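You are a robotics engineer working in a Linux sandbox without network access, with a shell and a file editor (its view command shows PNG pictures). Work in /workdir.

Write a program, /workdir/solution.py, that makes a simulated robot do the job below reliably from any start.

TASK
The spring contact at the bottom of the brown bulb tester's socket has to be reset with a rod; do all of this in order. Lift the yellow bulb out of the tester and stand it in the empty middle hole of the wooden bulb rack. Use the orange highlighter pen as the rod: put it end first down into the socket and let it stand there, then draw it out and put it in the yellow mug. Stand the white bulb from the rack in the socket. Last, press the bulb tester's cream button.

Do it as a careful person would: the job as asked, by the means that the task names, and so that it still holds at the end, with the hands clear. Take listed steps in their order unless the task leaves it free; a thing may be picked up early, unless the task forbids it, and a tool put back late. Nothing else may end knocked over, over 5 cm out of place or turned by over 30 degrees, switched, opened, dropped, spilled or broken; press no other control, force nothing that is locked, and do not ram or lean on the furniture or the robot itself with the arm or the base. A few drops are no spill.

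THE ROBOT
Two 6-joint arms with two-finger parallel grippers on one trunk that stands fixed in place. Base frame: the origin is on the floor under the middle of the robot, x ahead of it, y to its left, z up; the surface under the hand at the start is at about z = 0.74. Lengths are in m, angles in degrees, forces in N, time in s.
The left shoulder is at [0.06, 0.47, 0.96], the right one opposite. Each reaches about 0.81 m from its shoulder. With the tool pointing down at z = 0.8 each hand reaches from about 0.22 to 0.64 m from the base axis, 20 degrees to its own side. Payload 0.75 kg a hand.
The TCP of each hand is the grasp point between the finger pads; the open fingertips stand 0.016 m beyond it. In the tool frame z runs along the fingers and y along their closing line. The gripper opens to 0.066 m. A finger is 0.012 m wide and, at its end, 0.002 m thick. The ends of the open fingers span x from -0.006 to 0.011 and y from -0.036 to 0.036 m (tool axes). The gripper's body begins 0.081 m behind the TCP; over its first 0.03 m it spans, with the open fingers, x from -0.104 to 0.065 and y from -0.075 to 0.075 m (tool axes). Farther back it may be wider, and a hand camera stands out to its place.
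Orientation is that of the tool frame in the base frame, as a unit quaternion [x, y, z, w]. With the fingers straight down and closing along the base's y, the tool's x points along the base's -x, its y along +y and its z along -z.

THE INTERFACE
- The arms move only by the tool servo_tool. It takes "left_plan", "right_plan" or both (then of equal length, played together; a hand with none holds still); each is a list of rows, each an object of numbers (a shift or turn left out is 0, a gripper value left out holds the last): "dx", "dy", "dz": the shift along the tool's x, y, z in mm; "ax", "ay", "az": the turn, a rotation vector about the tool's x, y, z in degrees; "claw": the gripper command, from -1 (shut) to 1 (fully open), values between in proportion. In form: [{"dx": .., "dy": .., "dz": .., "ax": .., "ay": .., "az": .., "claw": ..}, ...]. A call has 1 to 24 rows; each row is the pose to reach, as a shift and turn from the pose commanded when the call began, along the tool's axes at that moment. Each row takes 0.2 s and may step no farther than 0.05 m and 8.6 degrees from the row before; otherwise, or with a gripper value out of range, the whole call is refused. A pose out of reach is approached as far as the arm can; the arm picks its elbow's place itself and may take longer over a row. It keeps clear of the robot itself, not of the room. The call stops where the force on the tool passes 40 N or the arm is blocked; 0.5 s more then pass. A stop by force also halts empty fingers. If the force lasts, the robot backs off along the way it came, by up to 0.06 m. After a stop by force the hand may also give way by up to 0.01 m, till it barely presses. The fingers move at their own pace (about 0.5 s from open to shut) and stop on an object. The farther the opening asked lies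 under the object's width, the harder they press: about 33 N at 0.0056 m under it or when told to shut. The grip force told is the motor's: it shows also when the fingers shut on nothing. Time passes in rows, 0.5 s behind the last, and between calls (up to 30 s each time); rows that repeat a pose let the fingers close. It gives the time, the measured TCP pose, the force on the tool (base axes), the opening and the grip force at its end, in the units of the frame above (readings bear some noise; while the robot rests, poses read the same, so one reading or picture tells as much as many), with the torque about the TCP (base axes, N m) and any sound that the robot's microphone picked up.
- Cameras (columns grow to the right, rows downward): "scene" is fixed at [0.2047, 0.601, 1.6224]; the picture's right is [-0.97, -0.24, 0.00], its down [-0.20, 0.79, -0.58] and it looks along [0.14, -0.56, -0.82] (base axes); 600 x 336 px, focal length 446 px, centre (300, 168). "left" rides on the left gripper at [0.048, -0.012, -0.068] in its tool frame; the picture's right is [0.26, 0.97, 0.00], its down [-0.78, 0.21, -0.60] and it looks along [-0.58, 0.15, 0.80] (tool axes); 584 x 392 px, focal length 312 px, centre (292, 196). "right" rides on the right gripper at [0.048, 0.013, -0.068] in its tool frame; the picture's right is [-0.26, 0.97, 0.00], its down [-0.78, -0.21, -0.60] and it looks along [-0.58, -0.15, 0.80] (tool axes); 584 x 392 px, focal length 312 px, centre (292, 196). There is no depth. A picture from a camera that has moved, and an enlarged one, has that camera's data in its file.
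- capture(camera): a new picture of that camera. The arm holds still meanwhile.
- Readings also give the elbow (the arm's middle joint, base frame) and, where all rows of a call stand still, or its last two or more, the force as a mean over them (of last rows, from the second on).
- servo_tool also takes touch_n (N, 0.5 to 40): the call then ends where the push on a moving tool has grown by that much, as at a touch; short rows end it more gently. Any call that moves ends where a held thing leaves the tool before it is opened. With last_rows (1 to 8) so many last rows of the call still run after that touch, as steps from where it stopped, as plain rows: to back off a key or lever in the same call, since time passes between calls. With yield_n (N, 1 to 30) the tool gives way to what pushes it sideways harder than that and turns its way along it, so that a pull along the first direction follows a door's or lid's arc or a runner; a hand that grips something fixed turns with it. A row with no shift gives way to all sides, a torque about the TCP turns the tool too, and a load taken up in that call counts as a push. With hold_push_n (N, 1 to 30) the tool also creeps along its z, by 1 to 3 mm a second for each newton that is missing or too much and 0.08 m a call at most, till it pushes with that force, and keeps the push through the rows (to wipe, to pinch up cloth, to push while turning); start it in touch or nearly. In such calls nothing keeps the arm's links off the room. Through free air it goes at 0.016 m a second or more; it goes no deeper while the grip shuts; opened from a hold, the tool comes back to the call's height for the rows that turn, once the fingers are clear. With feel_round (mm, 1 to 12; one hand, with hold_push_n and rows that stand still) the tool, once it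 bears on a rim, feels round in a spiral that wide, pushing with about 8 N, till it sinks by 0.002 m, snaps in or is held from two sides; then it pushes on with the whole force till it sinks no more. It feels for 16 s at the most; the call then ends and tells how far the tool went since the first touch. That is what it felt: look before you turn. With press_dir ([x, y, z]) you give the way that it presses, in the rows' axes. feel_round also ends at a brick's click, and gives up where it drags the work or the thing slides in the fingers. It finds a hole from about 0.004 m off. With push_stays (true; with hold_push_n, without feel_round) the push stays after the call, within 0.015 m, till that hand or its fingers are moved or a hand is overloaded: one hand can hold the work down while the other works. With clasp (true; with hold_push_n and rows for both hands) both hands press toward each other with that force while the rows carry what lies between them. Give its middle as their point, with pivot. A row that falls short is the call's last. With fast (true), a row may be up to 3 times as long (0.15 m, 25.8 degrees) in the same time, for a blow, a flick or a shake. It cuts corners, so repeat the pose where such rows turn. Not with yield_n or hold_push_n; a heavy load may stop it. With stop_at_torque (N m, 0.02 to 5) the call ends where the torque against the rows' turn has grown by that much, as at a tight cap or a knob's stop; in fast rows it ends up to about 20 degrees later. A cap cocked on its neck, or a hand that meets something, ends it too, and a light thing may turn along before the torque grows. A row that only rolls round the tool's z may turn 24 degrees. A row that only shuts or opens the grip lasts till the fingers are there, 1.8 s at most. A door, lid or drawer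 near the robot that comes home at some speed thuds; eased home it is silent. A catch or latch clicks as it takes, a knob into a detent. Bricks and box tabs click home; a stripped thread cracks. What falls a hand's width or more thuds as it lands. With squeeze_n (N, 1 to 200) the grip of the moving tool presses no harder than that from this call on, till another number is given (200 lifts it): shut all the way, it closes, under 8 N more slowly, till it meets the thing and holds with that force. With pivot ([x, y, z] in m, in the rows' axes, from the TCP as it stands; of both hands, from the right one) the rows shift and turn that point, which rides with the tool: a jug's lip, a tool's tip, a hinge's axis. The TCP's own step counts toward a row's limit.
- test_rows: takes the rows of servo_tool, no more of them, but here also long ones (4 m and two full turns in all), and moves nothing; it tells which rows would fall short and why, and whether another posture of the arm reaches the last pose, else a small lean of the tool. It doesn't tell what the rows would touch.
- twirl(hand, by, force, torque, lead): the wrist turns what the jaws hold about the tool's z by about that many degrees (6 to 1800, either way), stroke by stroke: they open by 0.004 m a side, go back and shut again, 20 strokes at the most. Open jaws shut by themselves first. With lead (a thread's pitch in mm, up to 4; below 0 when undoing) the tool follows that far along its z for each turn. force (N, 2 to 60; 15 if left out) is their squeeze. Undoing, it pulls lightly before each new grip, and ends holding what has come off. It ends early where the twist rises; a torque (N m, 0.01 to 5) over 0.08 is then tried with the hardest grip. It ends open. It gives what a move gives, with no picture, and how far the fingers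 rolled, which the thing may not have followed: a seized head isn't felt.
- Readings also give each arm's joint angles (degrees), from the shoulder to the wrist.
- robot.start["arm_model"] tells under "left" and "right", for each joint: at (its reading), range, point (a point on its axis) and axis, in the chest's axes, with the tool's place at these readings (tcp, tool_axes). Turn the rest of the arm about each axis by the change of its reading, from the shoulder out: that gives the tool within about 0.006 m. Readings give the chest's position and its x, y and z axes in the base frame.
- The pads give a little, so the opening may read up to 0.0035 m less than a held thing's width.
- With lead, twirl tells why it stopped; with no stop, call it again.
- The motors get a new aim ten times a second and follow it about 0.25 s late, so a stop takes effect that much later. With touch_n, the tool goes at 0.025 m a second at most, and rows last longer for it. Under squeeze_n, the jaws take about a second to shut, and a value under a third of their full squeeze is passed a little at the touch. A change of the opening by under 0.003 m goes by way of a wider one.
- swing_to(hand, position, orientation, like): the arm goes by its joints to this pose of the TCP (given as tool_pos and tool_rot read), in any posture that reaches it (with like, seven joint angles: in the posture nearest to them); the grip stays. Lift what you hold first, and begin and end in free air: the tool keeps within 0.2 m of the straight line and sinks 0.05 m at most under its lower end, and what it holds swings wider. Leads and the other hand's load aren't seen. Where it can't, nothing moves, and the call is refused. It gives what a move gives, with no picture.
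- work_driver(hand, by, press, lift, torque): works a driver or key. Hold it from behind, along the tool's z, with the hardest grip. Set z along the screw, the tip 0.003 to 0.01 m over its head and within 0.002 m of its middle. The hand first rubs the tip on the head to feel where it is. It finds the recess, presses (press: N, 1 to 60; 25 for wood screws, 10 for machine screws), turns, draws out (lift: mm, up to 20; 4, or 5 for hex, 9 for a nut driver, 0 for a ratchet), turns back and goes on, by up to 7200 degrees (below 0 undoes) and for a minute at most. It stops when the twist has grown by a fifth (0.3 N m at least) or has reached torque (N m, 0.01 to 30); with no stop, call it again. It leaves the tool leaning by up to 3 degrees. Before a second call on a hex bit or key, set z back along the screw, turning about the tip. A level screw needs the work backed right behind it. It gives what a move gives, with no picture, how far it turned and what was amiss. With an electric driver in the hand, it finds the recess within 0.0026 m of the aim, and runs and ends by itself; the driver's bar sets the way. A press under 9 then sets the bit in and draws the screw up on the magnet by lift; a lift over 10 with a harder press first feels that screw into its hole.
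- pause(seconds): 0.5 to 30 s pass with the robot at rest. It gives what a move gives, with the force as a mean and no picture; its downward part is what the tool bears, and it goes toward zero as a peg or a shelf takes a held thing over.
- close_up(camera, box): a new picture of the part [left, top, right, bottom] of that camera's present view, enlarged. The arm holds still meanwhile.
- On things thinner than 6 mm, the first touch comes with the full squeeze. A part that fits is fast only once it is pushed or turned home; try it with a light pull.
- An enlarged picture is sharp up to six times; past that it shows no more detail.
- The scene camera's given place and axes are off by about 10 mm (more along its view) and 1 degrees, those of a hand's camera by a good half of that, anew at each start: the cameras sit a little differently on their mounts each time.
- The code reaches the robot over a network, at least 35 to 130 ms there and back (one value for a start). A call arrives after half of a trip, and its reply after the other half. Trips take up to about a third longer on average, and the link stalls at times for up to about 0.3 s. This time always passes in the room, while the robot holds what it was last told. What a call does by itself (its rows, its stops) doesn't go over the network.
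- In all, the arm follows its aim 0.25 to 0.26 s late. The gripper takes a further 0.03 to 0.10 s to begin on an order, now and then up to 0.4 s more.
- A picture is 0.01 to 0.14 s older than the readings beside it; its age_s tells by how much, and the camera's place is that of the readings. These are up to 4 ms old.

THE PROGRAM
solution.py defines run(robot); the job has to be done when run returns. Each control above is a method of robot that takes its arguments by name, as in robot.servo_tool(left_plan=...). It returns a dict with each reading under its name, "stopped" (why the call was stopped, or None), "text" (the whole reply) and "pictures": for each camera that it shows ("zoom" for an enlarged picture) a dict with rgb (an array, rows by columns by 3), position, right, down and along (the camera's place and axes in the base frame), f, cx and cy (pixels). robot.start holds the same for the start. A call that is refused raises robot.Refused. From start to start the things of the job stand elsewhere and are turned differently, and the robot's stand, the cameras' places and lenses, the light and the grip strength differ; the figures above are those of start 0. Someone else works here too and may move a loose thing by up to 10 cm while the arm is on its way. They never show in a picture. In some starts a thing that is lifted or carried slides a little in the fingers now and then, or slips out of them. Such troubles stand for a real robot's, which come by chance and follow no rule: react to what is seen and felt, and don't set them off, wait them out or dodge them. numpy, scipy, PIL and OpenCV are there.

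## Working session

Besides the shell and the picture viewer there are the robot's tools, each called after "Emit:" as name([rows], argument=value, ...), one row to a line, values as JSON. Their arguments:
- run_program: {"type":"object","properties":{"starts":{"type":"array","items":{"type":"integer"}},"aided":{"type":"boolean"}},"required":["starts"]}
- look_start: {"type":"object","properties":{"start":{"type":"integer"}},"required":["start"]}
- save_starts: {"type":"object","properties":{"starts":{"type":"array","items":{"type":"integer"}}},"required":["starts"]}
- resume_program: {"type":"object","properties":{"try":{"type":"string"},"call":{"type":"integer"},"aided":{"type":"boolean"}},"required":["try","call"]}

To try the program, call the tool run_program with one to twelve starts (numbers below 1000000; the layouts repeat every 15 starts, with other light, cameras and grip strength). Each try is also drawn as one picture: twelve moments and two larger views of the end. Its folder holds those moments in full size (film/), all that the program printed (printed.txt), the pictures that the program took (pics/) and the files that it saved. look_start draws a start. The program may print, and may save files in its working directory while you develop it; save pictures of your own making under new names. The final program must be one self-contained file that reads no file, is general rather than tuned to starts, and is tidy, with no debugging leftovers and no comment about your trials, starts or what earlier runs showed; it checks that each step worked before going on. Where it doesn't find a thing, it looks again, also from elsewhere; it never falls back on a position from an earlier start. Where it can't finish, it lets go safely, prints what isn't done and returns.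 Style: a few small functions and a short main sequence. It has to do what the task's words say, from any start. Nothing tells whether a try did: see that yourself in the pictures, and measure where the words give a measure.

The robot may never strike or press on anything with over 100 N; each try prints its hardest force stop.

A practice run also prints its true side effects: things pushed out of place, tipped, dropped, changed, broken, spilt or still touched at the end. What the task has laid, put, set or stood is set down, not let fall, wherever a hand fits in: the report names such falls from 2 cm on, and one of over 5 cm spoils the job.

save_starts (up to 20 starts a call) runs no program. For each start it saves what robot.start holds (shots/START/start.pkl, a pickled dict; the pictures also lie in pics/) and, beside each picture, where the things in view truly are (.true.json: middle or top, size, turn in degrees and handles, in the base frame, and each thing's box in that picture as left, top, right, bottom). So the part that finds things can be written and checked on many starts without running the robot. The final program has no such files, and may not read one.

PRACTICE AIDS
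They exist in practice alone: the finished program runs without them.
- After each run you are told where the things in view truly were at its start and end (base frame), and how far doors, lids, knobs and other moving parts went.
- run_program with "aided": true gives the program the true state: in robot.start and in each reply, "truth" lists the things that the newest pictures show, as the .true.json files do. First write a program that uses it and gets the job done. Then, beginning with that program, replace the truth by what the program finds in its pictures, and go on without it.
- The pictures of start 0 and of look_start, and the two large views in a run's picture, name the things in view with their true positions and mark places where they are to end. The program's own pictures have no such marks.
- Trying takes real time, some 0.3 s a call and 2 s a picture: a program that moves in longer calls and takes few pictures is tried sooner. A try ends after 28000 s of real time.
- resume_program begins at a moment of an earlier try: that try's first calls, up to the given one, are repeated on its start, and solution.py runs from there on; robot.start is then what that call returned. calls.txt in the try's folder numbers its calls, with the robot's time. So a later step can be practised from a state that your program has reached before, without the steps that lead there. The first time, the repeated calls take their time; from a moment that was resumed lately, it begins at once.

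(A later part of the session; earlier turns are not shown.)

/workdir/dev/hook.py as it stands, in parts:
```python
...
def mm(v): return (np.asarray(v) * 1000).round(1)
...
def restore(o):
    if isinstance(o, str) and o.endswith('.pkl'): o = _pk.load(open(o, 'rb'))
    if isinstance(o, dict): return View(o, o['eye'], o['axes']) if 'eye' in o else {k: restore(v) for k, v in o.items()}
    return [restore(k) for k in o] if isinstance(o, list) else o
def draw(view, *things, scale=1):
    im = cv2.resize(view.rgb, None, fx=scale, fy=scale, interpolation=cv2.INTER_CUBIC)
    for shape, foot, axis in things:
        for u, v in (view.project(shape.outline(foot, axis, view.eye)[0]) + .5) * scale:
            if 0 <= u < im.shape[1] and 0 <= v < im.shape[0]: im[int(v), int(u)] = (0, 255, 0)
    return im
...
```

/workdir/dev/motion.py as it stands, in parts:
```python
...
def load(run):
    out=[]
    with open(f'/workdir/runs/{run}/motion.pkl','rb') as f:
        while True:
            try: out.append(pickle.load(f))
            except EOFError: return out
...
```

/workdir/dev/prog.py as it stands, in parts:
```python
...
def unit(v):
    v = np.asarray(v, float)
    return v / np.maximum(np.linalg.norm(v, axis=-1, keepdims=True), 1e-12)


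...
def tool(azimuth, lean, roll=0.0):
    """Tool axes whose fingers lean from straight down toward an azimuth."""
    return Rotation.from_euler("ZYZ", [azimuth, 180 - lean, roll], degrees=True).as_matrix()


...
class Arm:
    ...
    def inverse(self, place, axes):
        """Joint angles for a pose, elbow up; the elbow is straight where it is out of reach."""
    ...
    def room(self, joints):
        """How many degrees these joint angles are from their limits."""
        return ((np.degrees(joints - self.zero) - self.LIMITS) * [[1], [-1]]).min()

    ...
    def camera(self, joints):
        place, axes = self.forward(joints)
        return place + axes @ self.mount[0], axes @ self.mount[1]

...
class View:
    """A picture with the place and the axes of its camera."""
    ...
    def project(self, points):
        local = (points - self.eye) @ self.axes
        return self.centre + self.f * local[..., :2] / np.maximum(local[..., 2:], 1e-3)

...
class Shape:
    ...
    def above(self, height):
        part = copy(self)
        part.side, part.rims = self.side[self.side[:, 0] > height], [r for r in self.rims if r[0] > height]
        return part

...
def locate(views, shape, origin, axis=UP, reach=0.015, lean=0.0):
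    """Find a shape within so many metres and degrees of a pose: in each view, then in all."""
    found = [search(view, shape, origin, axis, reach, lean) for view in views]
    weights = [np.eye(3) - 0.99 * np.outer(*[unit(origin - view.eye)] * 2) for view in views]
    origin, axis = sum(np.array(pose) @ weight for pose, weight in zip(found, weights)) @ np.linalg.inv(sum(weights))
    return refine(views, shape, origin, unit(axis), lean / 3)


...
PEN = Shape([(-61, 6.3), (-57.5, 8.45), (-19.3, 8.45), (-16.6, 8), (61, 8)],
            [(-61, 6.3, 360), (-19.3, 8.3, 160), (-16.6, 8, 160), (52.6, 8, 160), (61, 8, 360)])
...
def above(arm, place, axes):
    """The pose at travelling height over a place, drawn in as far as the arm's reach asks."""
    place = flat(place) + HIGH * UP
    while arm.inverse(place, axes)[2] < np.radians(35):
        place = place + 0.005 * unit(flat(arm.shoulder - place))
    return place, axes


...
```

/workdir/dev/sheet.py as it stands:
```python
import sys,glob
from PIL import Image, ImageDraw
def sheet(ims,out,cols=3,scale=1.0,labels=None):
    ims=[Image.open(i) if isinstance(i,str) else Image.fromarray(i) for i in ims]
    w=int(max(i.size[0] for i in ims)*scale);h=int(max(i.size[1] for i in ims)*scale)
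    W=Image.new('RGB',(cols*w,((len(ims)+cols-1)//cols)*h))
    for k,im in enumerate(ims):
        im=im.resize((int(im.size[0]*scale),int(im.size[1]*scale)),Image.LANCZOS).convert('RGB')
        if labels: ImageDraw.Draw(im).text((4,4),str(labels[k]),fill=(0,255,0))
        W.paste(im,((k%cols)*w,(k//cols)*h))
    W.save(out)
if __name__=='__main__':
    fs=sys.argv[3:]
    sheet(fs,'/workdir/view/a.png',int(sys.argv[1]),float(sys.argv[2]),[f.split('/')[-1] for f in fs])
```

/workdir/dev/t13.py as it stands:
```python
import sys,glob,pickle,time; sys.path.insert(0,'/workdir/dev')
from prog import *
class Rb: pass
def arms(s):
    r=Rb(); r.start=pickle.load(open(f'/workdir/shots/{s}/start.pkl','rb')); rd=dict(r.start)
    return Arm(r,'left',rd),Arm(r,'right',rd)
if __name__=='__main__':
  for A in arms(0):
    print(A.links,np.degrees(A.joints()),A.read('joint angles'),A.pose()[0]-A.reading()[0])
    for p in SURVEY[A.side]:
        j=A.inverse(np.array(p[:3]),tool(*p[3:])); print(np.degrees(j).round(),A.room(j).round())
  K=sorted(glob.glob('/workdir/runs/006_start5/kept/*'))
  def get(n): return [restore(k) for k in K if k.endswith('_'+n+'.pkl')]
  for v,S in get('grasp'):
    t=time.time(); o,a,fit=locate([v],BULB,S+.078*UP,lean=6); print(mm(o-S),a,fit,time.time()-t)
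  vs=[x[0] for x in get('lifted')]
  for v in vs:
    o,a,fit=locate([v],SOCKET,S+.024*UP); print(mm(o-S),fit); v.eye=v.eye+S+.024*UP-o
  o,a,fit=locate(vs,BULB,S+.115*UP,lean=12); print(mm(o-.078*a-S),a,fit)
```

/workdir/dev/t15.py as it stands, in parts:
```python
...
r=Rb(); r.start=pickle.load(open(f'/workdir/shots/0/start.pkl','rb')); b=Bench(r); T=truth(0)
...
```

View /workdir/view/a.png

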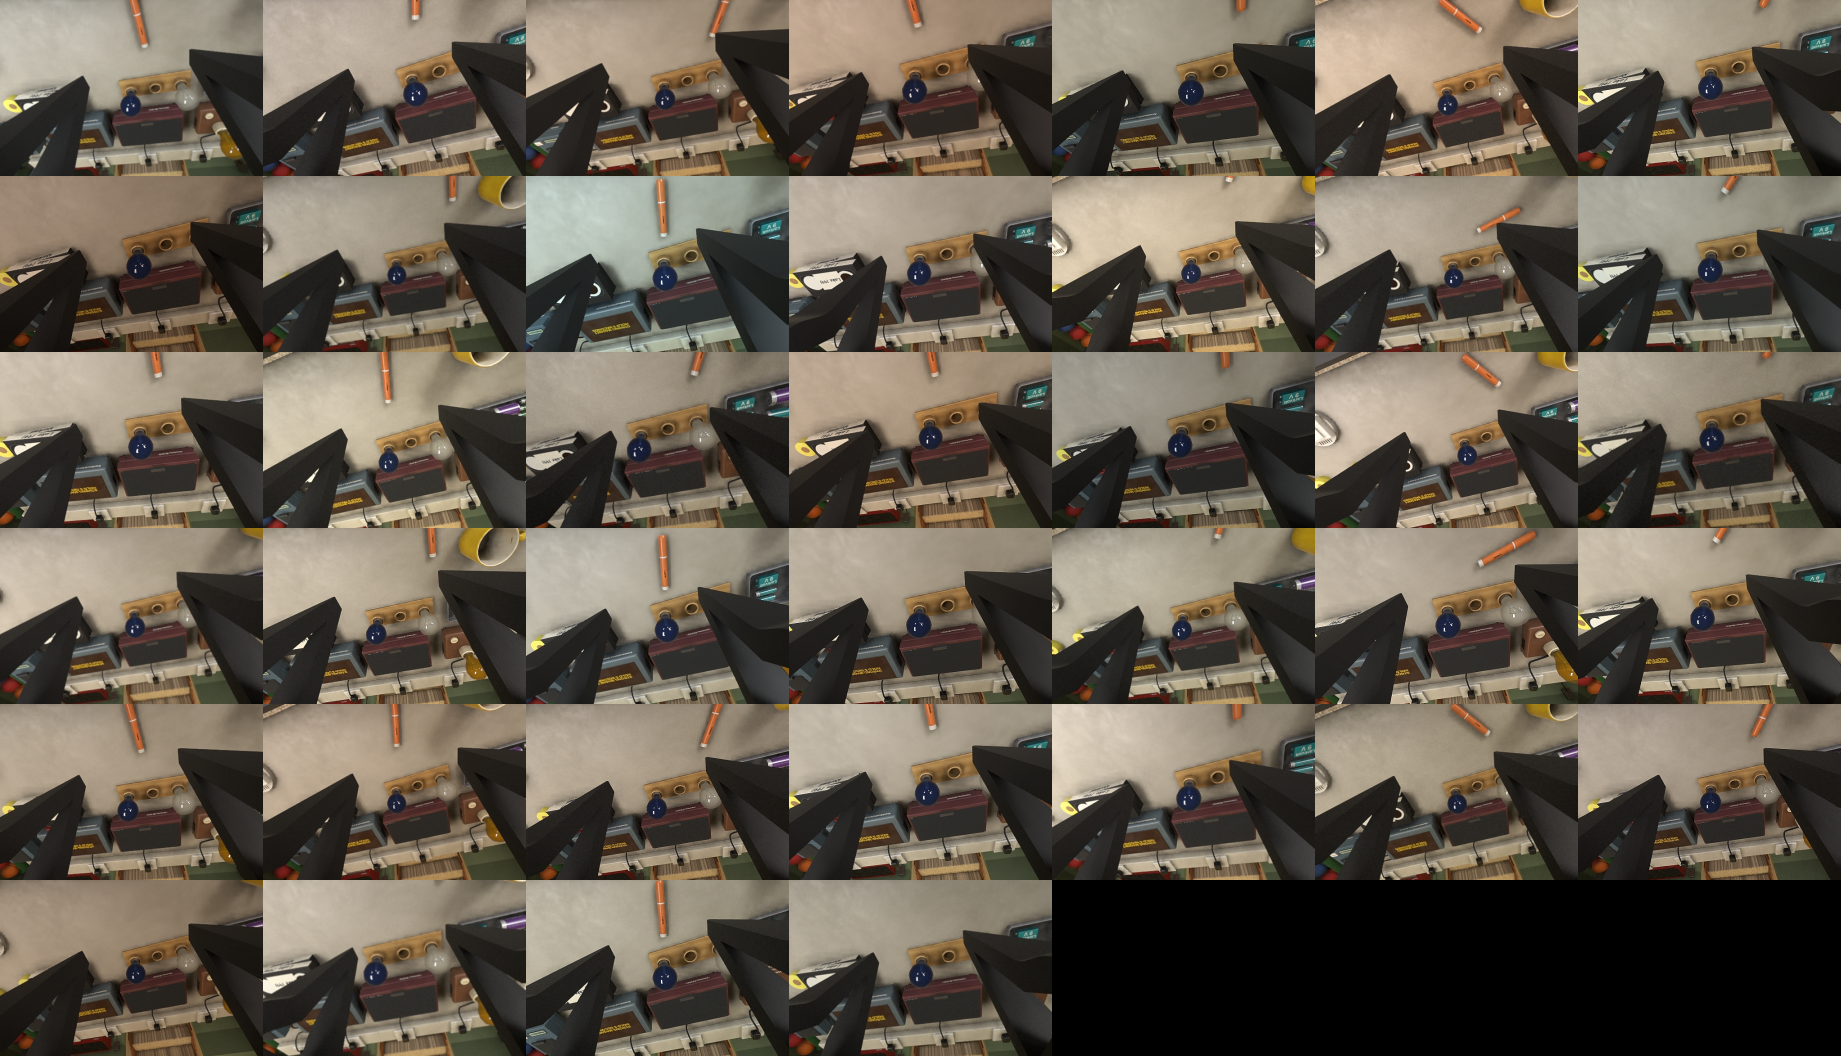

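```bash
cd /workdir && cat > dev/t22.py <<'E'
import sys; sys.path.insert(0,'dev'); sys.path.insert(0,'.')
from t13 import *
import json, os
S=sorted(int(s) for s in os.listdir('shots'))
def hsv(rgb):
    smooth=cv2.GaussianBlur(rgb.astype(np.float32),(0,0),1.0)
    pale=smooth.min(2)
    table=np.median(smooth[pale>np.percentile(pale,75)],axis=0)
    return cv2.cvtColor(smooth/table,cv2.COLOR_RGB2HSV)
out={}; ims=[]
for s in S:
    d=pickle.load(open(f'shots/{s}/start.pkl','rb'))
    for c in ('left','right'):
        rgb=np.asarray(d['pictures'][c]['rgb']); H=hsv(rgb)
        if c=='left' and s in(0,3,8,10,14,21,25,36,38): ims.append(np.clip(cv2.cvtColor(H,cv2.COLOR_HSV2RGB)*170,0,255).astype(np.uint8))
        for t in json.load(open(f'shots/{s}/pics/000_{c}.true.json'))['things']:
            n=t['name']
            if n not in('highlighter','mug','yellow light bulb','bulb rack','bulb tester test button','blue light bulb','white light bulb'): continue
            b=np.array([v for k,v in t.items() if 'box' in k][0]).astype(int)
            if 'button' in n: b+=[-12,-12,12,12]
            b=np.maximum(b,0); P=H[b[1]:b[3],b[0]:b[2]].reshape(-1,3).copy()
            P[:,0]=(P[:,0]+90)%360-90
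            sel={'highlighter':(P[:,1]>.5)&(P[:,2]>.6),'mug':(P[:,1]>.5)&(P[:,2]>.3),'yellow light bulb':(P[:,1]>.6)&(P[:,0]>30),'bulb rack':(P[:,1]>.25)&(P[:,0]>10)&(P[:,0]<60)&(P[:,2]>.4),'bulb tester test button':(P[:,1]>.25)&(P[:,0]<30)&(P[:,2]>.25),'blue light bulb':(P[:,1]>.4)&(P[:,0]>200),'white light bulb':P[:,2]>.4}[n]
            if sel.sum()>150: out.setdefault(n,[]).append(np.percentile(P[sel],[10,50,90],axis=0))
for n,v in out.items():
    v=np.array(v); print(n,len(v))
    for k,l in enumerate('HSV'): print('  ',l,'p10 min %.2f | med %.2f..%.2f..%.2f | p90 max %.2f'%(v[:,0,k].min(),v[:,1,k].min(),np.median(v[:,1,k]),v[:,1,k].max(),v[:,2,k].max()))
cv2.imwrite('view/a.png',np.vstack([np.hstack(ims[i:i+3]) for i in range(0,9,3)])[...,::-1])
E
python3 dev/t22.py
```

```text
Traceback (most recent call last):
  File "/workdir/dev/t22.py", line 19, in <module>
    b=np.array([v for k,v in t.items() if 'box' in k][0]).astype(int)
               ~~~~~~~~~~~~~~~~~~~~~~~~~~~~~~~~~~~~~~^^^
IndexError: list index out of range
```

View /workdir/view/a.png

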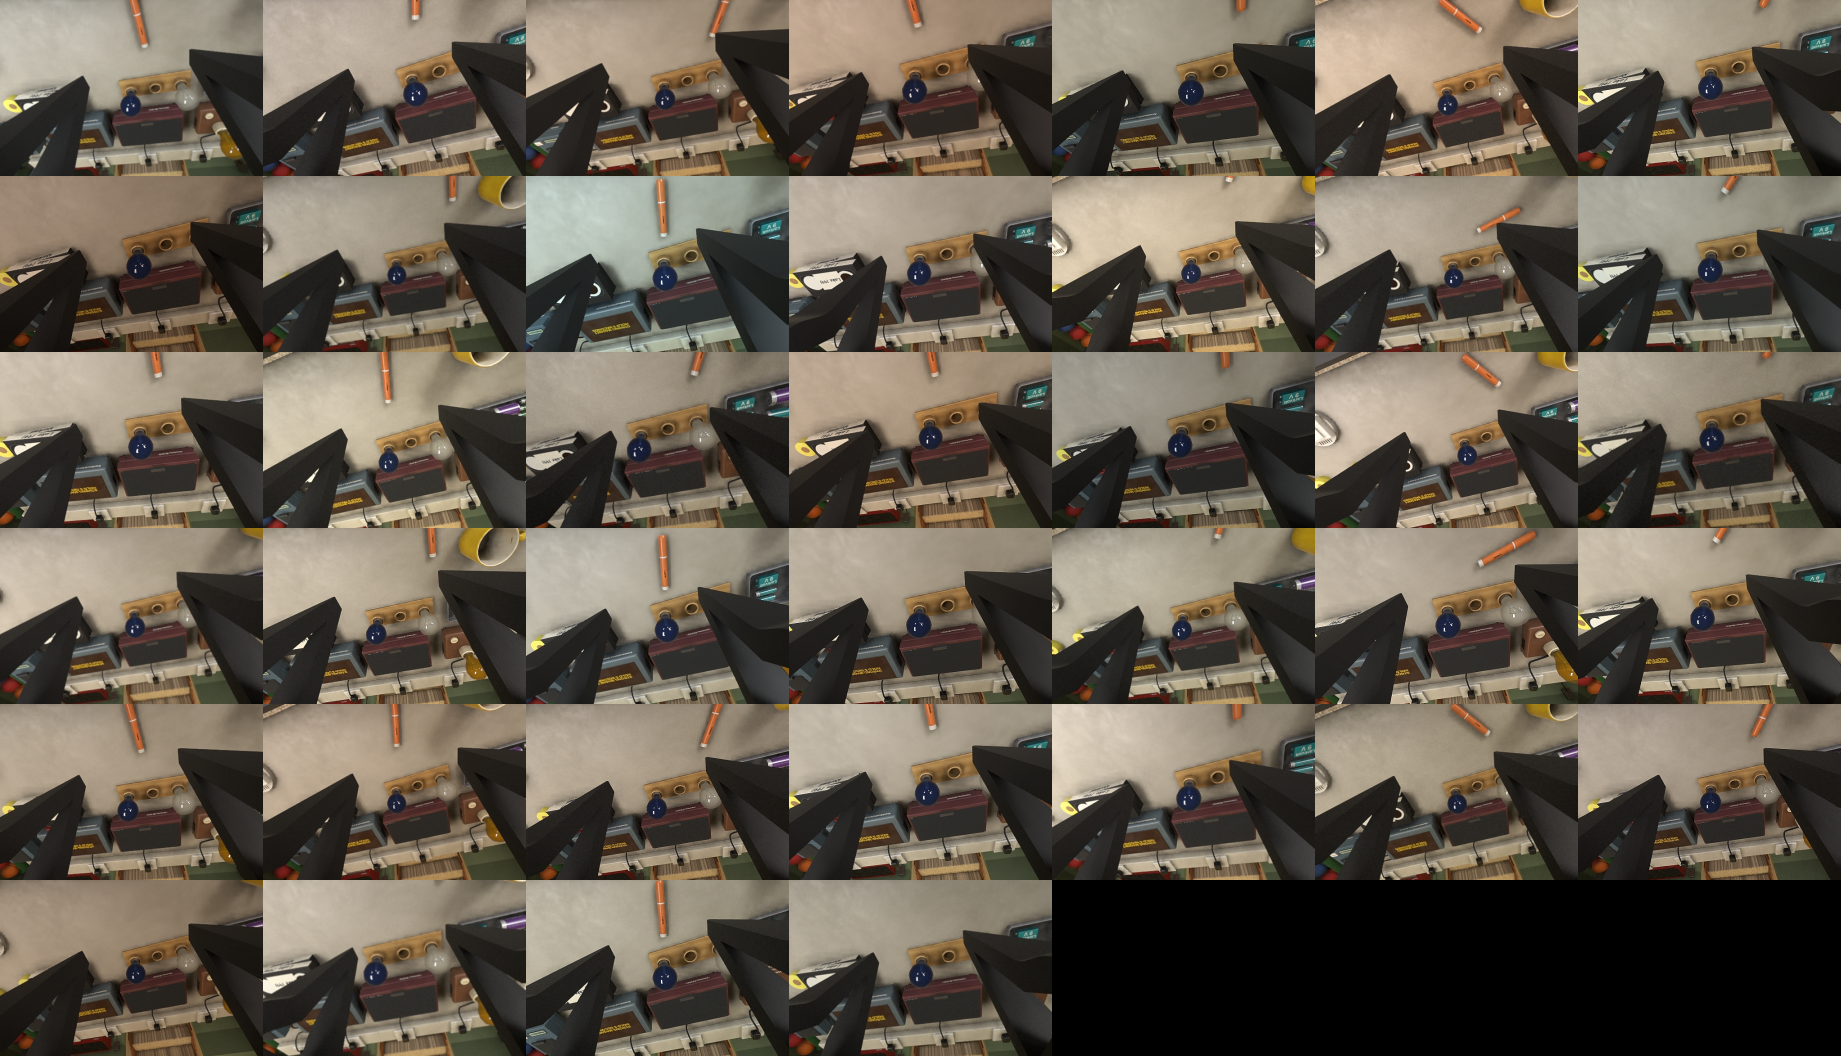

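```bash
cd /workdir && python3 -c "
import json
for t in json.load(open('shots/0/pics/000_left.true.json'))['things'][:7]: print(t)"
```

```text
{'name': 'yellow light bulb', 'centre': [0.68, 0.15, 0.849], 'size': [0.06, 0.06, 0.108], 'yaw': -90.0, 'tilt': 0, 'foot_top_z': [0.795, 0.903], 'box': [181, 255, 220, 309]}
{'name': 'bulb rack middle cup', 'top': [0.5, -0.05, 0.75], 'size': [0.028, 0.028], 'yaw': -90.0}
{'name': 'highlighter', 'centre': [0.31, -0.07, 0.748], 'size': [0.122, 0.017, 0.017], 'yaw': -174.0, 'tilt': 0, 'foot_top_z': [0.74, 0.757], 'box': [53, 0, 75, 25]}
{'name': 'bulb tester socket', 'top': [0.68, 0.15, 0.795], 'size': [0.028, 0.028], 'yaw': -90.0}
{'name': 'mug', 'centre': [0.262, 0.264, 0.787], 'size': [0.116, 0.078, 0.095], 'yaw': 36.0, 'tilt': 0, 'foot_top_z': [0.74, 0.835], 'handles': [[0.305, 0.295, 0.795]], 'box': [316, 0, 397, 59]}
{'name': 'white light bulb', 'centre': [0.5, 0.025, 0.804], 'size': [0.06, 0.06, 0.108], 'yaw': -90.0, 'tilt': 0, 'foot_top_z': [0.75, 0.858]}
{'name': 'bulb tester test button', 'centre': [0.62, 0.11, 0.793], 'handles': [[0.62, 0.11, 0.796]], 'moves': 'slides', 'axis': [0.0, 0.0, -1.0], 'now': -0.0, 'shut_open': [0.0, 0.003], 'box': [183, 216, 198, 229]}
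```

```bash
cd /workdir && sed -i "s/            n=t\['name'\]/            n=t['name']\n            if 'box' not in t: continue/" dev/t22.py && python3 dev/t22.py
```

```text
yellow light bulb 46
   H p10 min 37.44 | med 39.22..41.78..42.06 | p90 max 44.03
   S p10 min 0.64 | med 0.75..0.81..0.83 | p90 max 0.89
   V p10 min 0.31 | med 0.61..0.71..0.77 | p90 max 0.89
highlighter 44
   H p10 min 18.94 | med 20.91..21.49..22.06 | p90 max 22.84
   S p10 min 0.52 | med 0.60..0.64..0.67 | p90 max 0.71
   V p10 min 0.73 | med 0.83..1.02..1.16 | p90 max 1.34
mug 31
   H p10 min 43.13 | med 44.38..47.57..48.54 | p90 max 49.94
   S p10 min 0.52 | med 0.56..0.70..0.83 | p90 max 0.86
   V p10 min 0.54 | med 0.74..0.90..1.12 | p90 max 1.33
bulb tester test button 40
   H p10 min 16.36 | med 21.65..22.61..23.31 | p90 max 27.30
   S p10 min 0.31 | med 0.42..0.44..0.48 | p90 max 0.53
   V p10 min 0.45 | med 0.52..0.61..0.64 | p90 max 0.74
blue light bulb 43
   H p10 min 224.45 | med 225.81..227.50..229.09 | p90 max 232.14
   S p10 min 0.42 | med 0.52..0.61..0.63 | p90 max 0.67
   V p10 min 0.29 | med 0.34..0.37..0.44 | p90 max 0.50
bulb rack 51
   H p10 min 31.36 | med 33.12..34.67..35.10 | p90 max 36.56
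   S p10 min 0.27 | med 0.32..0.46..0.49 | p90 max 0.55
   V p10 min 0.51 | med 0.70..0.80..1.03 | p90 max 1.13
white light bulb 51
   H p10 min -6.76 | med 32.49..42.73..50.76 | p90 max 219.57
   S p10 min 0.01 | med 0.04..0.07..0.33 | p90 max 0.48
   V p10 min 0.45 | med 0.60..0.69..0.85 | p90 max 0.96
```

```bash
cd /workdir && cat > dev/t23.py <<'E'
import sys; sys.path.insert(0,'dev'); sys.path.insert(0,'.')
from t13 import *
L,R=arms(0); pic=R.robot.start['pictures']['right']
def box(x0,x1,y0,y1,z): 
    c=np.array([[x0,y0,z],[x1,y0,z],[x1,y1,z],[x0,y1,z]]); return np.vstack([np.linspace(c[i],c[(i+1)%4],8) for i in range(4)])
ims=[]
for p in eval(sys.argv[1]):
    j=R.inverse(np.array(p[:3]),tool(*p[3:])); print(p,np.degrees(j).round(),R.room(j).round())
    v=View(pic,*R.camera(j)); im=np.where(v.rgb.mean(2,keepdims=True)<55,0,200).repeat(3,2).astype(np.uint8).copy()
    for b,c in ((box(.17,.45,-.2,.2,.748),(255,100,0)),(box(.19,.41,.12,.33,.835),(255,255,0)),(box(.465,.535,-.16,.11,.75),(120,80,0)),(box(.59,.73,.07,.28,.79),(120,0,0)),(box(.65,.71,.12,.23,.89),(0,160,0))):
        cv2.polylines(im,[v.project(b).astype(np.int32)],True,c,2)
    ims.append(im)
ims+=[im*0]*(-len(ims)%3)
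cv2.imwrite('view/a.png',cv2.resize(np.vstack([np.hstack(ims[i:i+3]) for i in range(0,len(ims),3)]),None,fx=.6,fy=.6,interpolation=cv2.INTER_AREA)[...,::-1])
E
python3 dev/t23.py "[(.29,.05,1.13,15,-14),(.42,.03,1.1,15,-3),(.33,-.2,1.1,100,-5),(.55,-.2,1.08,90,0),(.33,0,1.1,90,-5),(.27,-.15,1.1,15,-12)]"
```

```text
(0.29, 0.05, 1.13, 15, -14) [ 63.  59.   0.  13. 130.  55.] -8.0
(0.42, 0.03, 1.1, 15, -3) [ 54.  61.   0.   2. 121.  40.] -8.0
(0.33, -0.2, 1.1, 100, -5) [ 47.  18.  62.  -4. 102. -54.] 20.0
(0.55, -0.2, 1.08, 90, 0) [ 29.  60.   0.   0. 120. -61.] -8.0
(0.33, 0, 1.1, 90, -5) [ 61.  59.   0.  -3. 126. -31.] -8.0
(0.27, -0.15, 1.1, 15, -12) [ 53.  23.  57.   8. 110.  40.] 12.0
```

View /workdir/view/a.png

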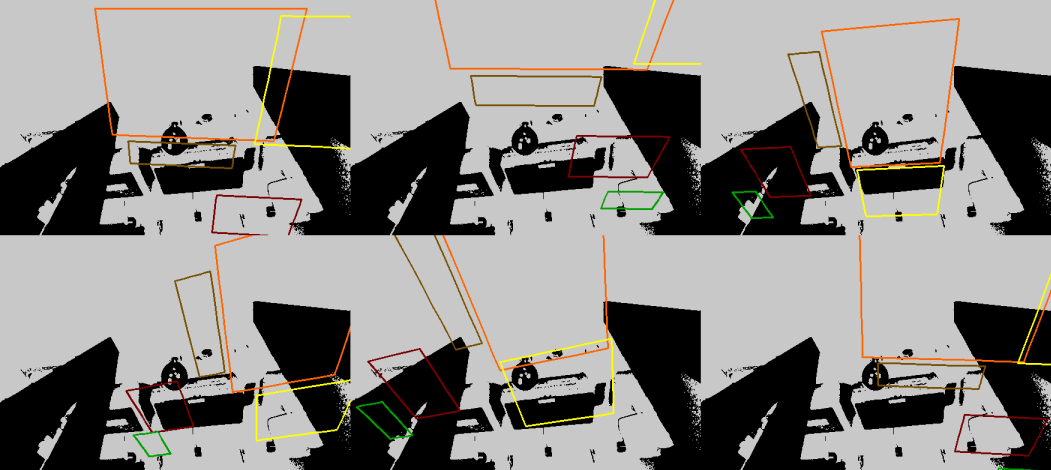

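```bash
cd /workdir && python3 dev/t23.py "[(.38,-.08,1.06,42,0),(.33,-.2,1.1,100,-5),(.47,-.2,1.08,80,0),(.3,-.05,1.06,100,0),(.25,-.12,1.08,45,-12),(.33,-.32,1.08,100,0)]"
```

```text
(0.38, -0.08, 1.06, 42, 0) [ 51.  45.  29.  -0. 106.   9.] 16.0
(0.33, -0.2, 1.1, 100, -5) [ 47.  18.  62.  -4. 102. -54.] 20.0
(0.47, -0.2, 1.08, 80, 0) [ 33.  42.  29.   0. 108. -47.] 14.0
(0.3, -0.05, 1.06, 100, 0) [ 60.  38.  40.   0. 102. -40.] 20.0
(0.25, -0.12, 1.08, 45, -12) [ 60.  28.  54.   3. 110.  16.] 12.0
(0.33, -0.32, 1.08, 100, 0) [ 29.   2.  86.   0.  93. -71.] 29.0
```

View /workdir/view/a.png

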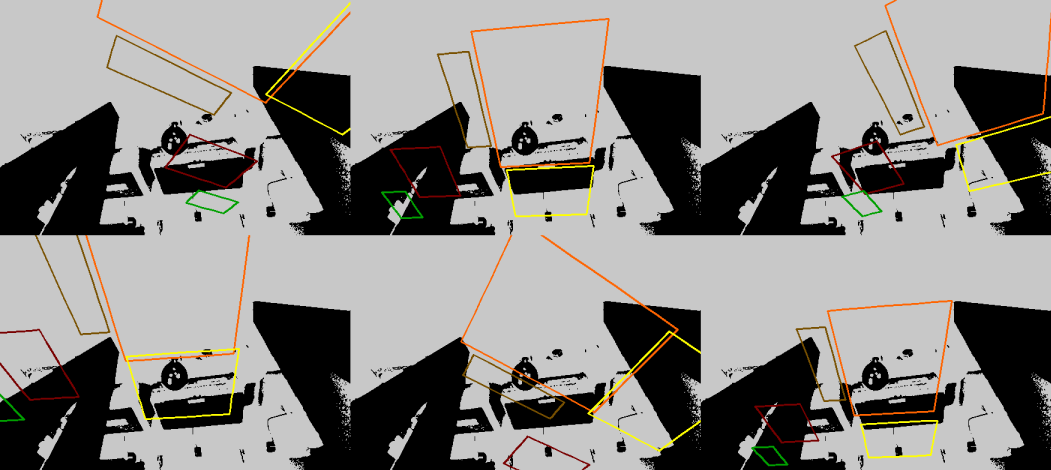

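```bash
cd /workdir && grep -v "bring\|TEXT" runs/007_start5/log.txt | cut -c1-170 | sed -n 20,100p
```

```text
[92] placed ([34.0, -7.0, -22.0], 57)
[98]   spot highlighter 1 [ 9.8 -3.8 -4.3] 0.8 0.61
[98] grip 5.2056 (60, 0) [-45.  70.  50. -30.  77. -74.] [-16.  56.  60. -75.  29.  90.]
[104]   spot highlighter 1 [-3.6  1.9 -6.7] 0.5 0.36
[107]   spot highlighter 1 [1.5 0.6 1.6] 1.7 0.44
[108] take miss [ 6.8  1.2 11. ] [14.8 -4.1 16.8]
[109] take miss [ 7.1  1.1 10.9] [10.3  4.9 26.7]
[110] width 0.015 (array([0.0309, 0.    , 0.0393]), array([-0.8519, -0.0202, -0.5234]))
[118]   spot socket 1 [ 6.6 -2.3  8.8] 0.0 0.82
[121]   spot socket 1 [ 3.2 -0.4  6.9] 0.0 0.81
[121]   spot highlighter 2 [ 21.4  -1.7 -10. ] 2.9 0.31
[121] watch [-12.4  15.4   7.5] 2.9418 true ([-16.0, 13.0, 18.0], 88) held [52.3 -1.7 29.3] [-0.8497 -0.0714 -0.5224] [-2.6  1.5  3. ]
[125]   spot socket 1 [ 3.4 -1.   7.4] 0.0 0.81
[128]   spot socket 1 [ 6.2 -2.5  8.1] 0.0 0.84
[128]   spot highlighter 2 [-8.4 -1.2 -6. ] 4.3 0.38
[128] watch [-2.8 -3.2 23.5] 3.9715 true ([1.0, -1.0, 24.0], 89) held [43.8 -2.9 23.3] [-0.8659 -0.0016 -0.5002] [-16.1   3.3   1.3]
[133]   spot socket 1 [ 7.  -2.6  7.6] 0.0 0.73
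[136]   spot socket 1 [ 3.5 -0.4  6.3] 0.0 0.72
[136]   spot highlighter 2 [-10.1  -0.6  -5.6] 0.3 0.35
[136] watch [  0.1   0.3 -13.5] 0.3305 true ([0.0, 0.0, -24.0], 90) held [33.8 -3.5 17.7] [-0.8671 -0.0056 -0.4981] [1.2 2.  5.7]
[141] placed ([0.0, 1.0, -24.0], 90)
[147]   spot highlighter 2 [ 7.4  0.8 18.7] 0.2 0.44
[147] {'name': 'highlighter', 'centre': [0.68, 0.201, 0.856], 'size': [0.122, 0.017, 0.017], 'yaw': -50.0, 'tilt': 90, 'foot_top_z': [0.795, 0.917]} [0.6874 0.2008 0.8747
[147] grip 1.1653 (44, 0) [-23.  56.  48.  -1.  32.   2.] [-27.  38.  94. -40.  75. 137.]
[153]   spot highlighter 1 [ 12.1 -10.2   0.8] 0.5 0.35
[156]   spot highlighter 1 [-2.3  1.   0.5] 0.4 0.35
[157] take miss [ 0.  -0.6 -0.3] [-11.9   4.8   1.8]
[158] take miss [-0.5  0.2 -2.9] [ 30.  -12.7  -1.9]
[159] width 0.0124 (array([0.0245, 0.    , 0.0278]), array([-0.6918,  0.0044, -0.7221]))
[167]   spot mug 1 [9.1 5.2 5.5] 0.0 0.6
[170]   spot mug 1 [10.   3.6  5.5] 0.0 0.49
[170]   spot highlighter 2 [14.8 -6.2 12.2] 0.5 0.48
[170] watch [-3.6  6.3  5.2] 0.6145 true ([-3.7, 8.9, 5.0], 91) held [39.2 -6.2 40. ] [-0.6883 -0.0039 -0.7254] [-2.2  1.   1.6]
[174]   spot mug 1 [9.9 3.7 5.7] 0.0 0.5
[177]   spot mug 1 [8.8 5.1 5.5] 0.0 0.58
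[177]   spot highlighter 2 [ 0.1  0.1 -0.4] 0.1 0.48
[177] watch [ 1.8 -0.1  7.9] 0.3594 true ([1.3, 1.9, 7.0], 90) held [39.3 -6.1 39.6] [-0.6901 -0.0039 -0.7237] [-8.6  4.1 -0.3]
[182]   spot mug 1 [8.4 4.1 5.4] 0.0 0.51
[185]   spot mug 1 [ 8.8 -0.3  6.4] 0.0 0.45
[185]   spot highlighter 2 [ 0.  -1.3 -0.3] 0.8 0.23
[185] watch [ -2.7   0.9 -85.9] 0.8509 true ([-1.7, -0.1, -87.0], 91) held [39.4 -7.5 39.3] [-0.6896  0.0093 -0.7241] [-0.6  0.9  2.8]
[190] placed ([-2.7, -0.1, -88.0], 90)
[190] grip 1.6551 (40, 0) [-32.  54.  68. -49.  42.  85.] [-23.  59.  49.  -1.  32.   1.]
[196]   spot white bulb 1 [ 9.2 -6.2  0.7] 0.5 0.53
[199]   spot white bulb 1 [ 0.5 -0.9 -0.5] 1.6 0.57
[200] take miss [-0.8 -0.1  0.7] [-17.2  10.6   4.6]
[201] take miss [-0.5 -0.8  0.3] [-19.   11.8   3.2]
[202] width 0.0564 (array([0.0003, 0.    , 0.0001]), array([-0.6691,  0.0006, -0.7432]))
[210]   spot socket 1 [ 6.1 -2.4  8.9] 0.0 0.83
[213]   spot socket 1 [ 3.1 -1.   6.6] 0.0 0.82
[213]   spot white bulb 2 [ 9.3  1.  -7.2] 2.4 0.38
[213] watch [-6.7  7.  20.3] 1.9216 true ([-9.0, 7.0, 21.0], 2) held [ 9.6  1.  -7.1] [-0.6389 -0.0122 -0.7692] [-1.8  0.4  3.6]
[217]   spot socket 1 [ 3.5 -0.5  7.5] 0.0 0.81
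[220]   spot socket 1 [ 7.7 -2.5  8.5] 0.0 0.82
[220]   spot white bulb 2 [ 0.4 -0.1 -0.4] 0.1 0.4
[220] watch [ 0.1 -2.2 14.1] 0.2161 true ([0.0, -2.0, 14.0], 0) held [10.   1.  -7.4] [-0.6392 -0.01   -0.7689] [-16.6   8.5  -0.5]
[225]   spot socket 1 [ 7.1 -2.   7.7] 0.0 0.66
[228]   spot socket 1 [ 3.6 -0.   6.2] 0.0 0.7
[228]   spot white bulb 2 [-0.9  0.2 -0.4] 0.7 0.34
[228] watch [  0.7  -0.7 -23.4] 0.4873 true ([1.0, 0.0, -24.0], 0) held [ 9.1  1.2 -7.9] [-0.6443  0.0002 -0.7648] [ 0.3 -0.7  5.2]
[233] placed ([1.0, 0.0, -24.0], 0)
[238]   spot button 1 [ 6.8 -4.4  2.4] 0.0 0.65
[242]   spot button 1 [-4.6  1.5  1.5] 0.0 0.6
[247] 0.012 [-0.5  0.2 11.7] [-18.4   9.6   3.2] -0.0
[250] 0.004 [ 0.9 -0.5  4.7] [-14.3   6.4   5.2] -0.0
[253] 0 [ 1.7 -0.   1.8] [ 3.7 -1.   5.8] -0.0
[256] -0.003 [ 0.1  0.4 -1.9] [1.3 1.3 5.8] 0.0008
[259] -0.006 [-0.1 -0.3 -4.1] [-20.6  11.1   8.4] 0.0022
[262] -0.009 [ 0.4 -0.5 -4.3] [-8.   5.9 13.5] 0.0022
[265] -0.012 [ 2.1 -1.8 -4.4] [-14.3   8.   17. ] 0.002
```

```bash
cd /workdir && ls runs/007_start5/shown | grep -i "highl" | tr '\n' ' '; python3 dev/sheet.py 5 0.6 $(ls runs/007_start5/shown/*highl* | tail -15)
```

```text
098_highlighter0.png 104_highlighter0.png 107_highlighter0.png 121_highlighter0.png 121_highlighter1.png 128_highlighter0.png 128_highlighter1.png 136_highlighter0.png 136_highlighter1.png 147_highlighter0.png 147_highlighter1.png 153_highlighter0.png 156_highlighter0.png 170_highlighter0.png 170_highlighter1.png 177_highlighter0.png 177_highlighter1.png 185_highlighter0.png 185_highlighter1.png 
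```

View /workdir/view/a.png

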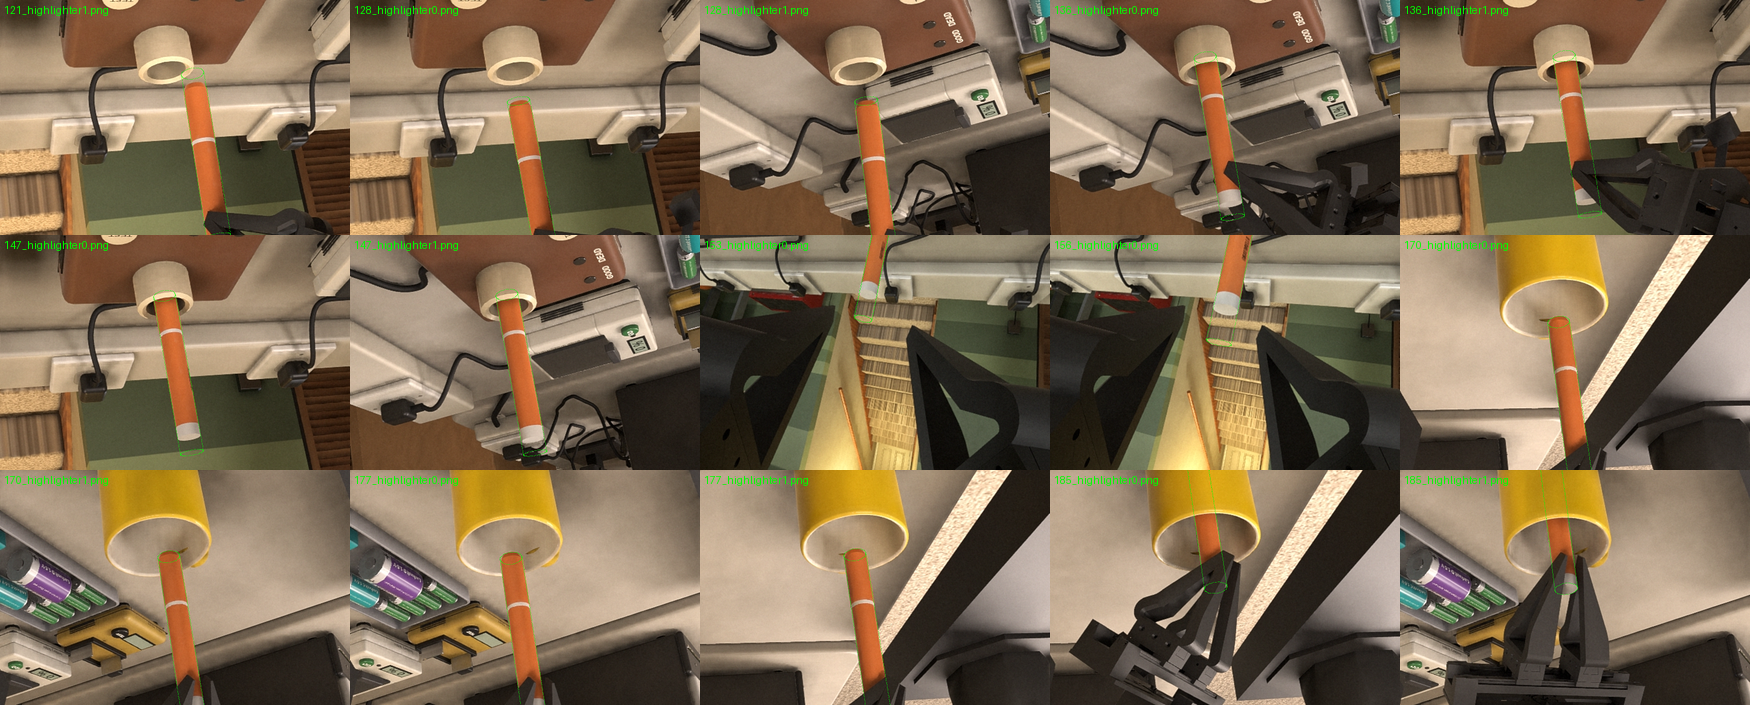

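```bash
cd /workdir && cat dev/t17.py; for s in 1 3 2; do grep -v "bring\|TEXT" runs/008_start$s/log.txt | cut -c1-170 | tail -11; done; python3 dev/t17.py
```

```text
from t13 import *
from sheet import sheet
out=[]
for n,k in (('098',0),('147',0),('147',1)):
    d=restore(glob.glob(f'/workdir/runs/007_start5/kept/{n}*spot_high*')[0]); o,a,fit=d['got']; v=d['views'][k]
    if n=='147':
        S=true_pose('socket',d['T'])[0]; s,_,f=locate([v],SOCKET,S); o=s+np.array(d['T']['highlighter']['centre'])-S; a=UP; print(f)
    t=v.eye-o; t=unit(t-(t@a)*a); s=np.cross(a,t)
    H,X=np.meshgrid(np.arange(-70,70,.1),np.arange(-12,12,.1))
    P=o+(X[...,None]*s+H[...,None]*a+np.sqrt(np.maximum(8**2-X**2,0))[...,None]*t)/1000
    im=sample(v.rgb,v.project(P)).astype(float); g=im[...,0]-im[...,1]
    for h in (-58,-50,-40,-30,-22,-12,0,20,40,50):
        p=g[:,(h+70)*10-5:(h+70)*10+5].mean(1); i=np.flatnonzero(p>(p[50:190].mean()+p[:10].mean())/2); print(h,(i[-1]-i[0]+1)/20,end='; ')
    p=g[100:140].mean(0); print('\n',np.flatnonzero(np.diff(p>60))/10-70)
    im=im.astype(np.uint8); im[::20,::20]=(0,255,0); im[::2,::100]=(255,0,0); out.append(im)
sheet(out,'/workdir/view/a.png',1,1)
[98]   spot highlighter 1 [7.2 3.3 1.1] 1.3 0.71
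[98] grip 6.0684 (90, 0) 0.3521 [-63.  57.  69. -22.  41. 147.] [ -17.   68.   58. -128.   49.  140.]
[99]   width 0.045
[104]   spot highlighter 1 [ 1.9  0.1 -0.8] 0.6 0.29
[107]   spot highlighter 1 [-0.4 -0.2 -0.5] 0.3 0.32
[108] take miss [ 0.3 -0.6  0.9] [-8.2 16.9  7.2]
[109] take miss [ 0.7 -0.7  0.7] [-4.1 12.4  8.7]
[110]   width 0.0158
[110] width 0.0158 (array([0.0463, 0.    , 0.0101]), array([-0.9999, -0.0105,  0.0101]))
[112]   width 0.0
[112] STOPPED stopped in row 9 (left hand): the held thing left the tool; the commanded pose is now the measured one
[98]   spot highlighter 1 [1.6 0.1 1.2] 0.5 0.71
[98] grip 4.3928 (90, 0) 0.1937 [-67.  68.  45.  -6.  57. 115.] [ -17.   68.   58. -128.   49.  140.]
[99]   width 0.0446
[104]   spot highlighter 1 [-0.6 -0.1 -1.2] 0.9 0.32
[107]   spot highlighter 1 [-0.2  0.5  0.6] 0.4 0.34
[108] take miss [-0.5 -0.4 -0.4] [-8.2 23.2  6.3]
[109] take miss [ 0.2 -1.2 -0.1] [-11.5  23.5   4.6]
[110]   width 0.0158
[110] width 0.0158 (array([ 0.0429, -0.    ,  0.0103]), array([-1.    ,  0.    , -0.0067]))
[112]   width 0.0
[112] STOPPED stopped in row 4 (left hand): the held thing left the tool; the commanded pose is now the measured one
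[87]   spot rack's middle hole 1 [ 0.4  4.3 -1.7] 0.0 0.6
[87]   spot yellow bulb 2 [2.2 0.8 1.7] 1.9 0.41
[87] watch [ 5.7 -3.9 -1.9] 2.159 true ([6.0, -3.0, -0.0], 1) held [4.5 3.6 4.1] [-0.3229  0.5758 -0.7511] [ 0.4 -1.7  9.9]
[88]   width 0.0659
[92] placed ([8.0, 13.0, -8.0], 18)
[98]   spot highlighter 1 [-3.5 -0.5  3.4] 1.1 0.74
[98] grip 4.5531 (90, 0) 0.1101 [-57.  47.  86.  -8.  44. 153.] [ -17.   68.   58. -128.   49.  140.]
[99]   width 0.0449
[104]   spot highlighter 1 [ 1.2  0.  -1.1] 0.3 0.36
[105] MOVED highlighter [0.332, 0.061, 0.748] [0.353, 0.138, 0.748] 155.0 145.0
[107]   spot highlighter 1 [-2.4 17.  12. ] 5.9 0.05
-58 12.0; -50 7.95; -40 8.0; -30 8.0; -22 8.05; -12 8.05; 0 8.05; 20 8.55; 40 8.5; 50 8.5; 
 [-52.5  16.5  19.7  61.1]
0.72428338880303
-58 10.95; -50 10.4; -40 8.6; -30 8.35; -22 8.35; -12 7.8; 0 7.75; 20 7.75; 40 7.95; 50 8.0; 
 [-42.  -17.4 -14.7  53.7]
0.7127724796737699
-58 11.65; -50 11.15; -40 8.45; -30 8.25; -22 8.15; -12 7.55; 0 7.65; 20 7.7; 40 7.8; 50 7.7; 
 [-42.  -17.7 -15.   53.5]
```

```bash
cd /workdir && cat > dev/t24.py <<'E'
from t13 import *
from sheet import sheet
out=[]; rng=np.random.default_rng(0)
for f in sorted(glob.glob('/workdir/runs/007_start5/kept/*spot_high*')):
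    d=restore(f); o,a,_=d['got']; n=f.split('/')[-1][:3]
    sh=PEN.above(-.038) if n in('136','147','153','156') else PEN.above(.024) if n=='185' else PEN
    res=[]; t=time.time()
    for k in range(5):
        res.append(locate(d['views'],sh,o+rng.normal(0,.004,3),unit(a+rng.normal(0,.04,3)),.03,15))
    O=np.array([r[0] for r in res]); print(n,mm((O-o)@a),mm(O.std(0)),[round(r[2],2) for r in res],round((time.time()-t)/5,2))
    out.append(draw(d['views'][0],(sh,*res[0][:2])))
sheet(out,'/workdir/view/a.png',4,.7)
E
cd dev && python3 t24.py
```

```text
098 [4.6 2.1 4.8 1.9 2.2] [0.8 1.4 2.3] [0.39, 0.42, 0.39, 0.44, 0.41] 0.2
104 [-1.2 -0.8 -4.2 -4.7 -1.1] [ 3.   0.9 12. ] [0.35, 0.36, 0.32, 0.33, 0.36] 0.13
107 [-0.   0.1  0.1  0.1 -0. ] [1.1 1.7 9.6] [0.42, 0.39, 0.39, 0.4, 0.42] 0.27
121 [12.7 12.7 12.7 12.7 12.7] [0. 0. 0.] [0.47, 0.47, 0.47, 0.47, 0.47] 0.36
128 [1.9 1.9 1.9 1.9 1.9] [0. 0. 0.] [0.46, 0.46, 0.46, 0.46, 0.46] 0.34
136 [-8.7 -8.7 -8.7 -8.7 -8.7] [0. 0. 0.] [0.54, 0.54, 0.54, 0.54, 0.54] 0.3
147 [ -9.3  -9.4 -11.1  -9.3  -9.3] [0.  0.  0.7] [0.56, 0.56, 0.58, 0.56, 0.56] 0.27
153 [ 2.1 -5.4 -4.   3.3 -5.9] [7.2 3.2 3.9] [0.36, 0.37, 0.34, 0.42, 0.33] 0.12
156 [ 0.6 -0.2  0.8 -0.8 -1. ] [2.5 1.  0.7] [0.39, 0.38, 0.41, 0.4, 0.4] 0.22
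170 [-0.4 -0.4 -0.4 -0.4 -0.4] [0. 0. 0.] [0.52, 0.52, 0.52, 0.52, 0.52] 0.34
177 [-0.5 -0.5 -0.5 -0.5 -0.5] [0. 0. 0.] [0.52, 0.52, 0.52, 0.52, 0.52] 0.34
185 [ -9.9  33.2 -10.5 -14.3 -12. ] [22.4  4.   3.6] [0.34, 0.29, 0.31, 0.35, 0.34] 0.1
```

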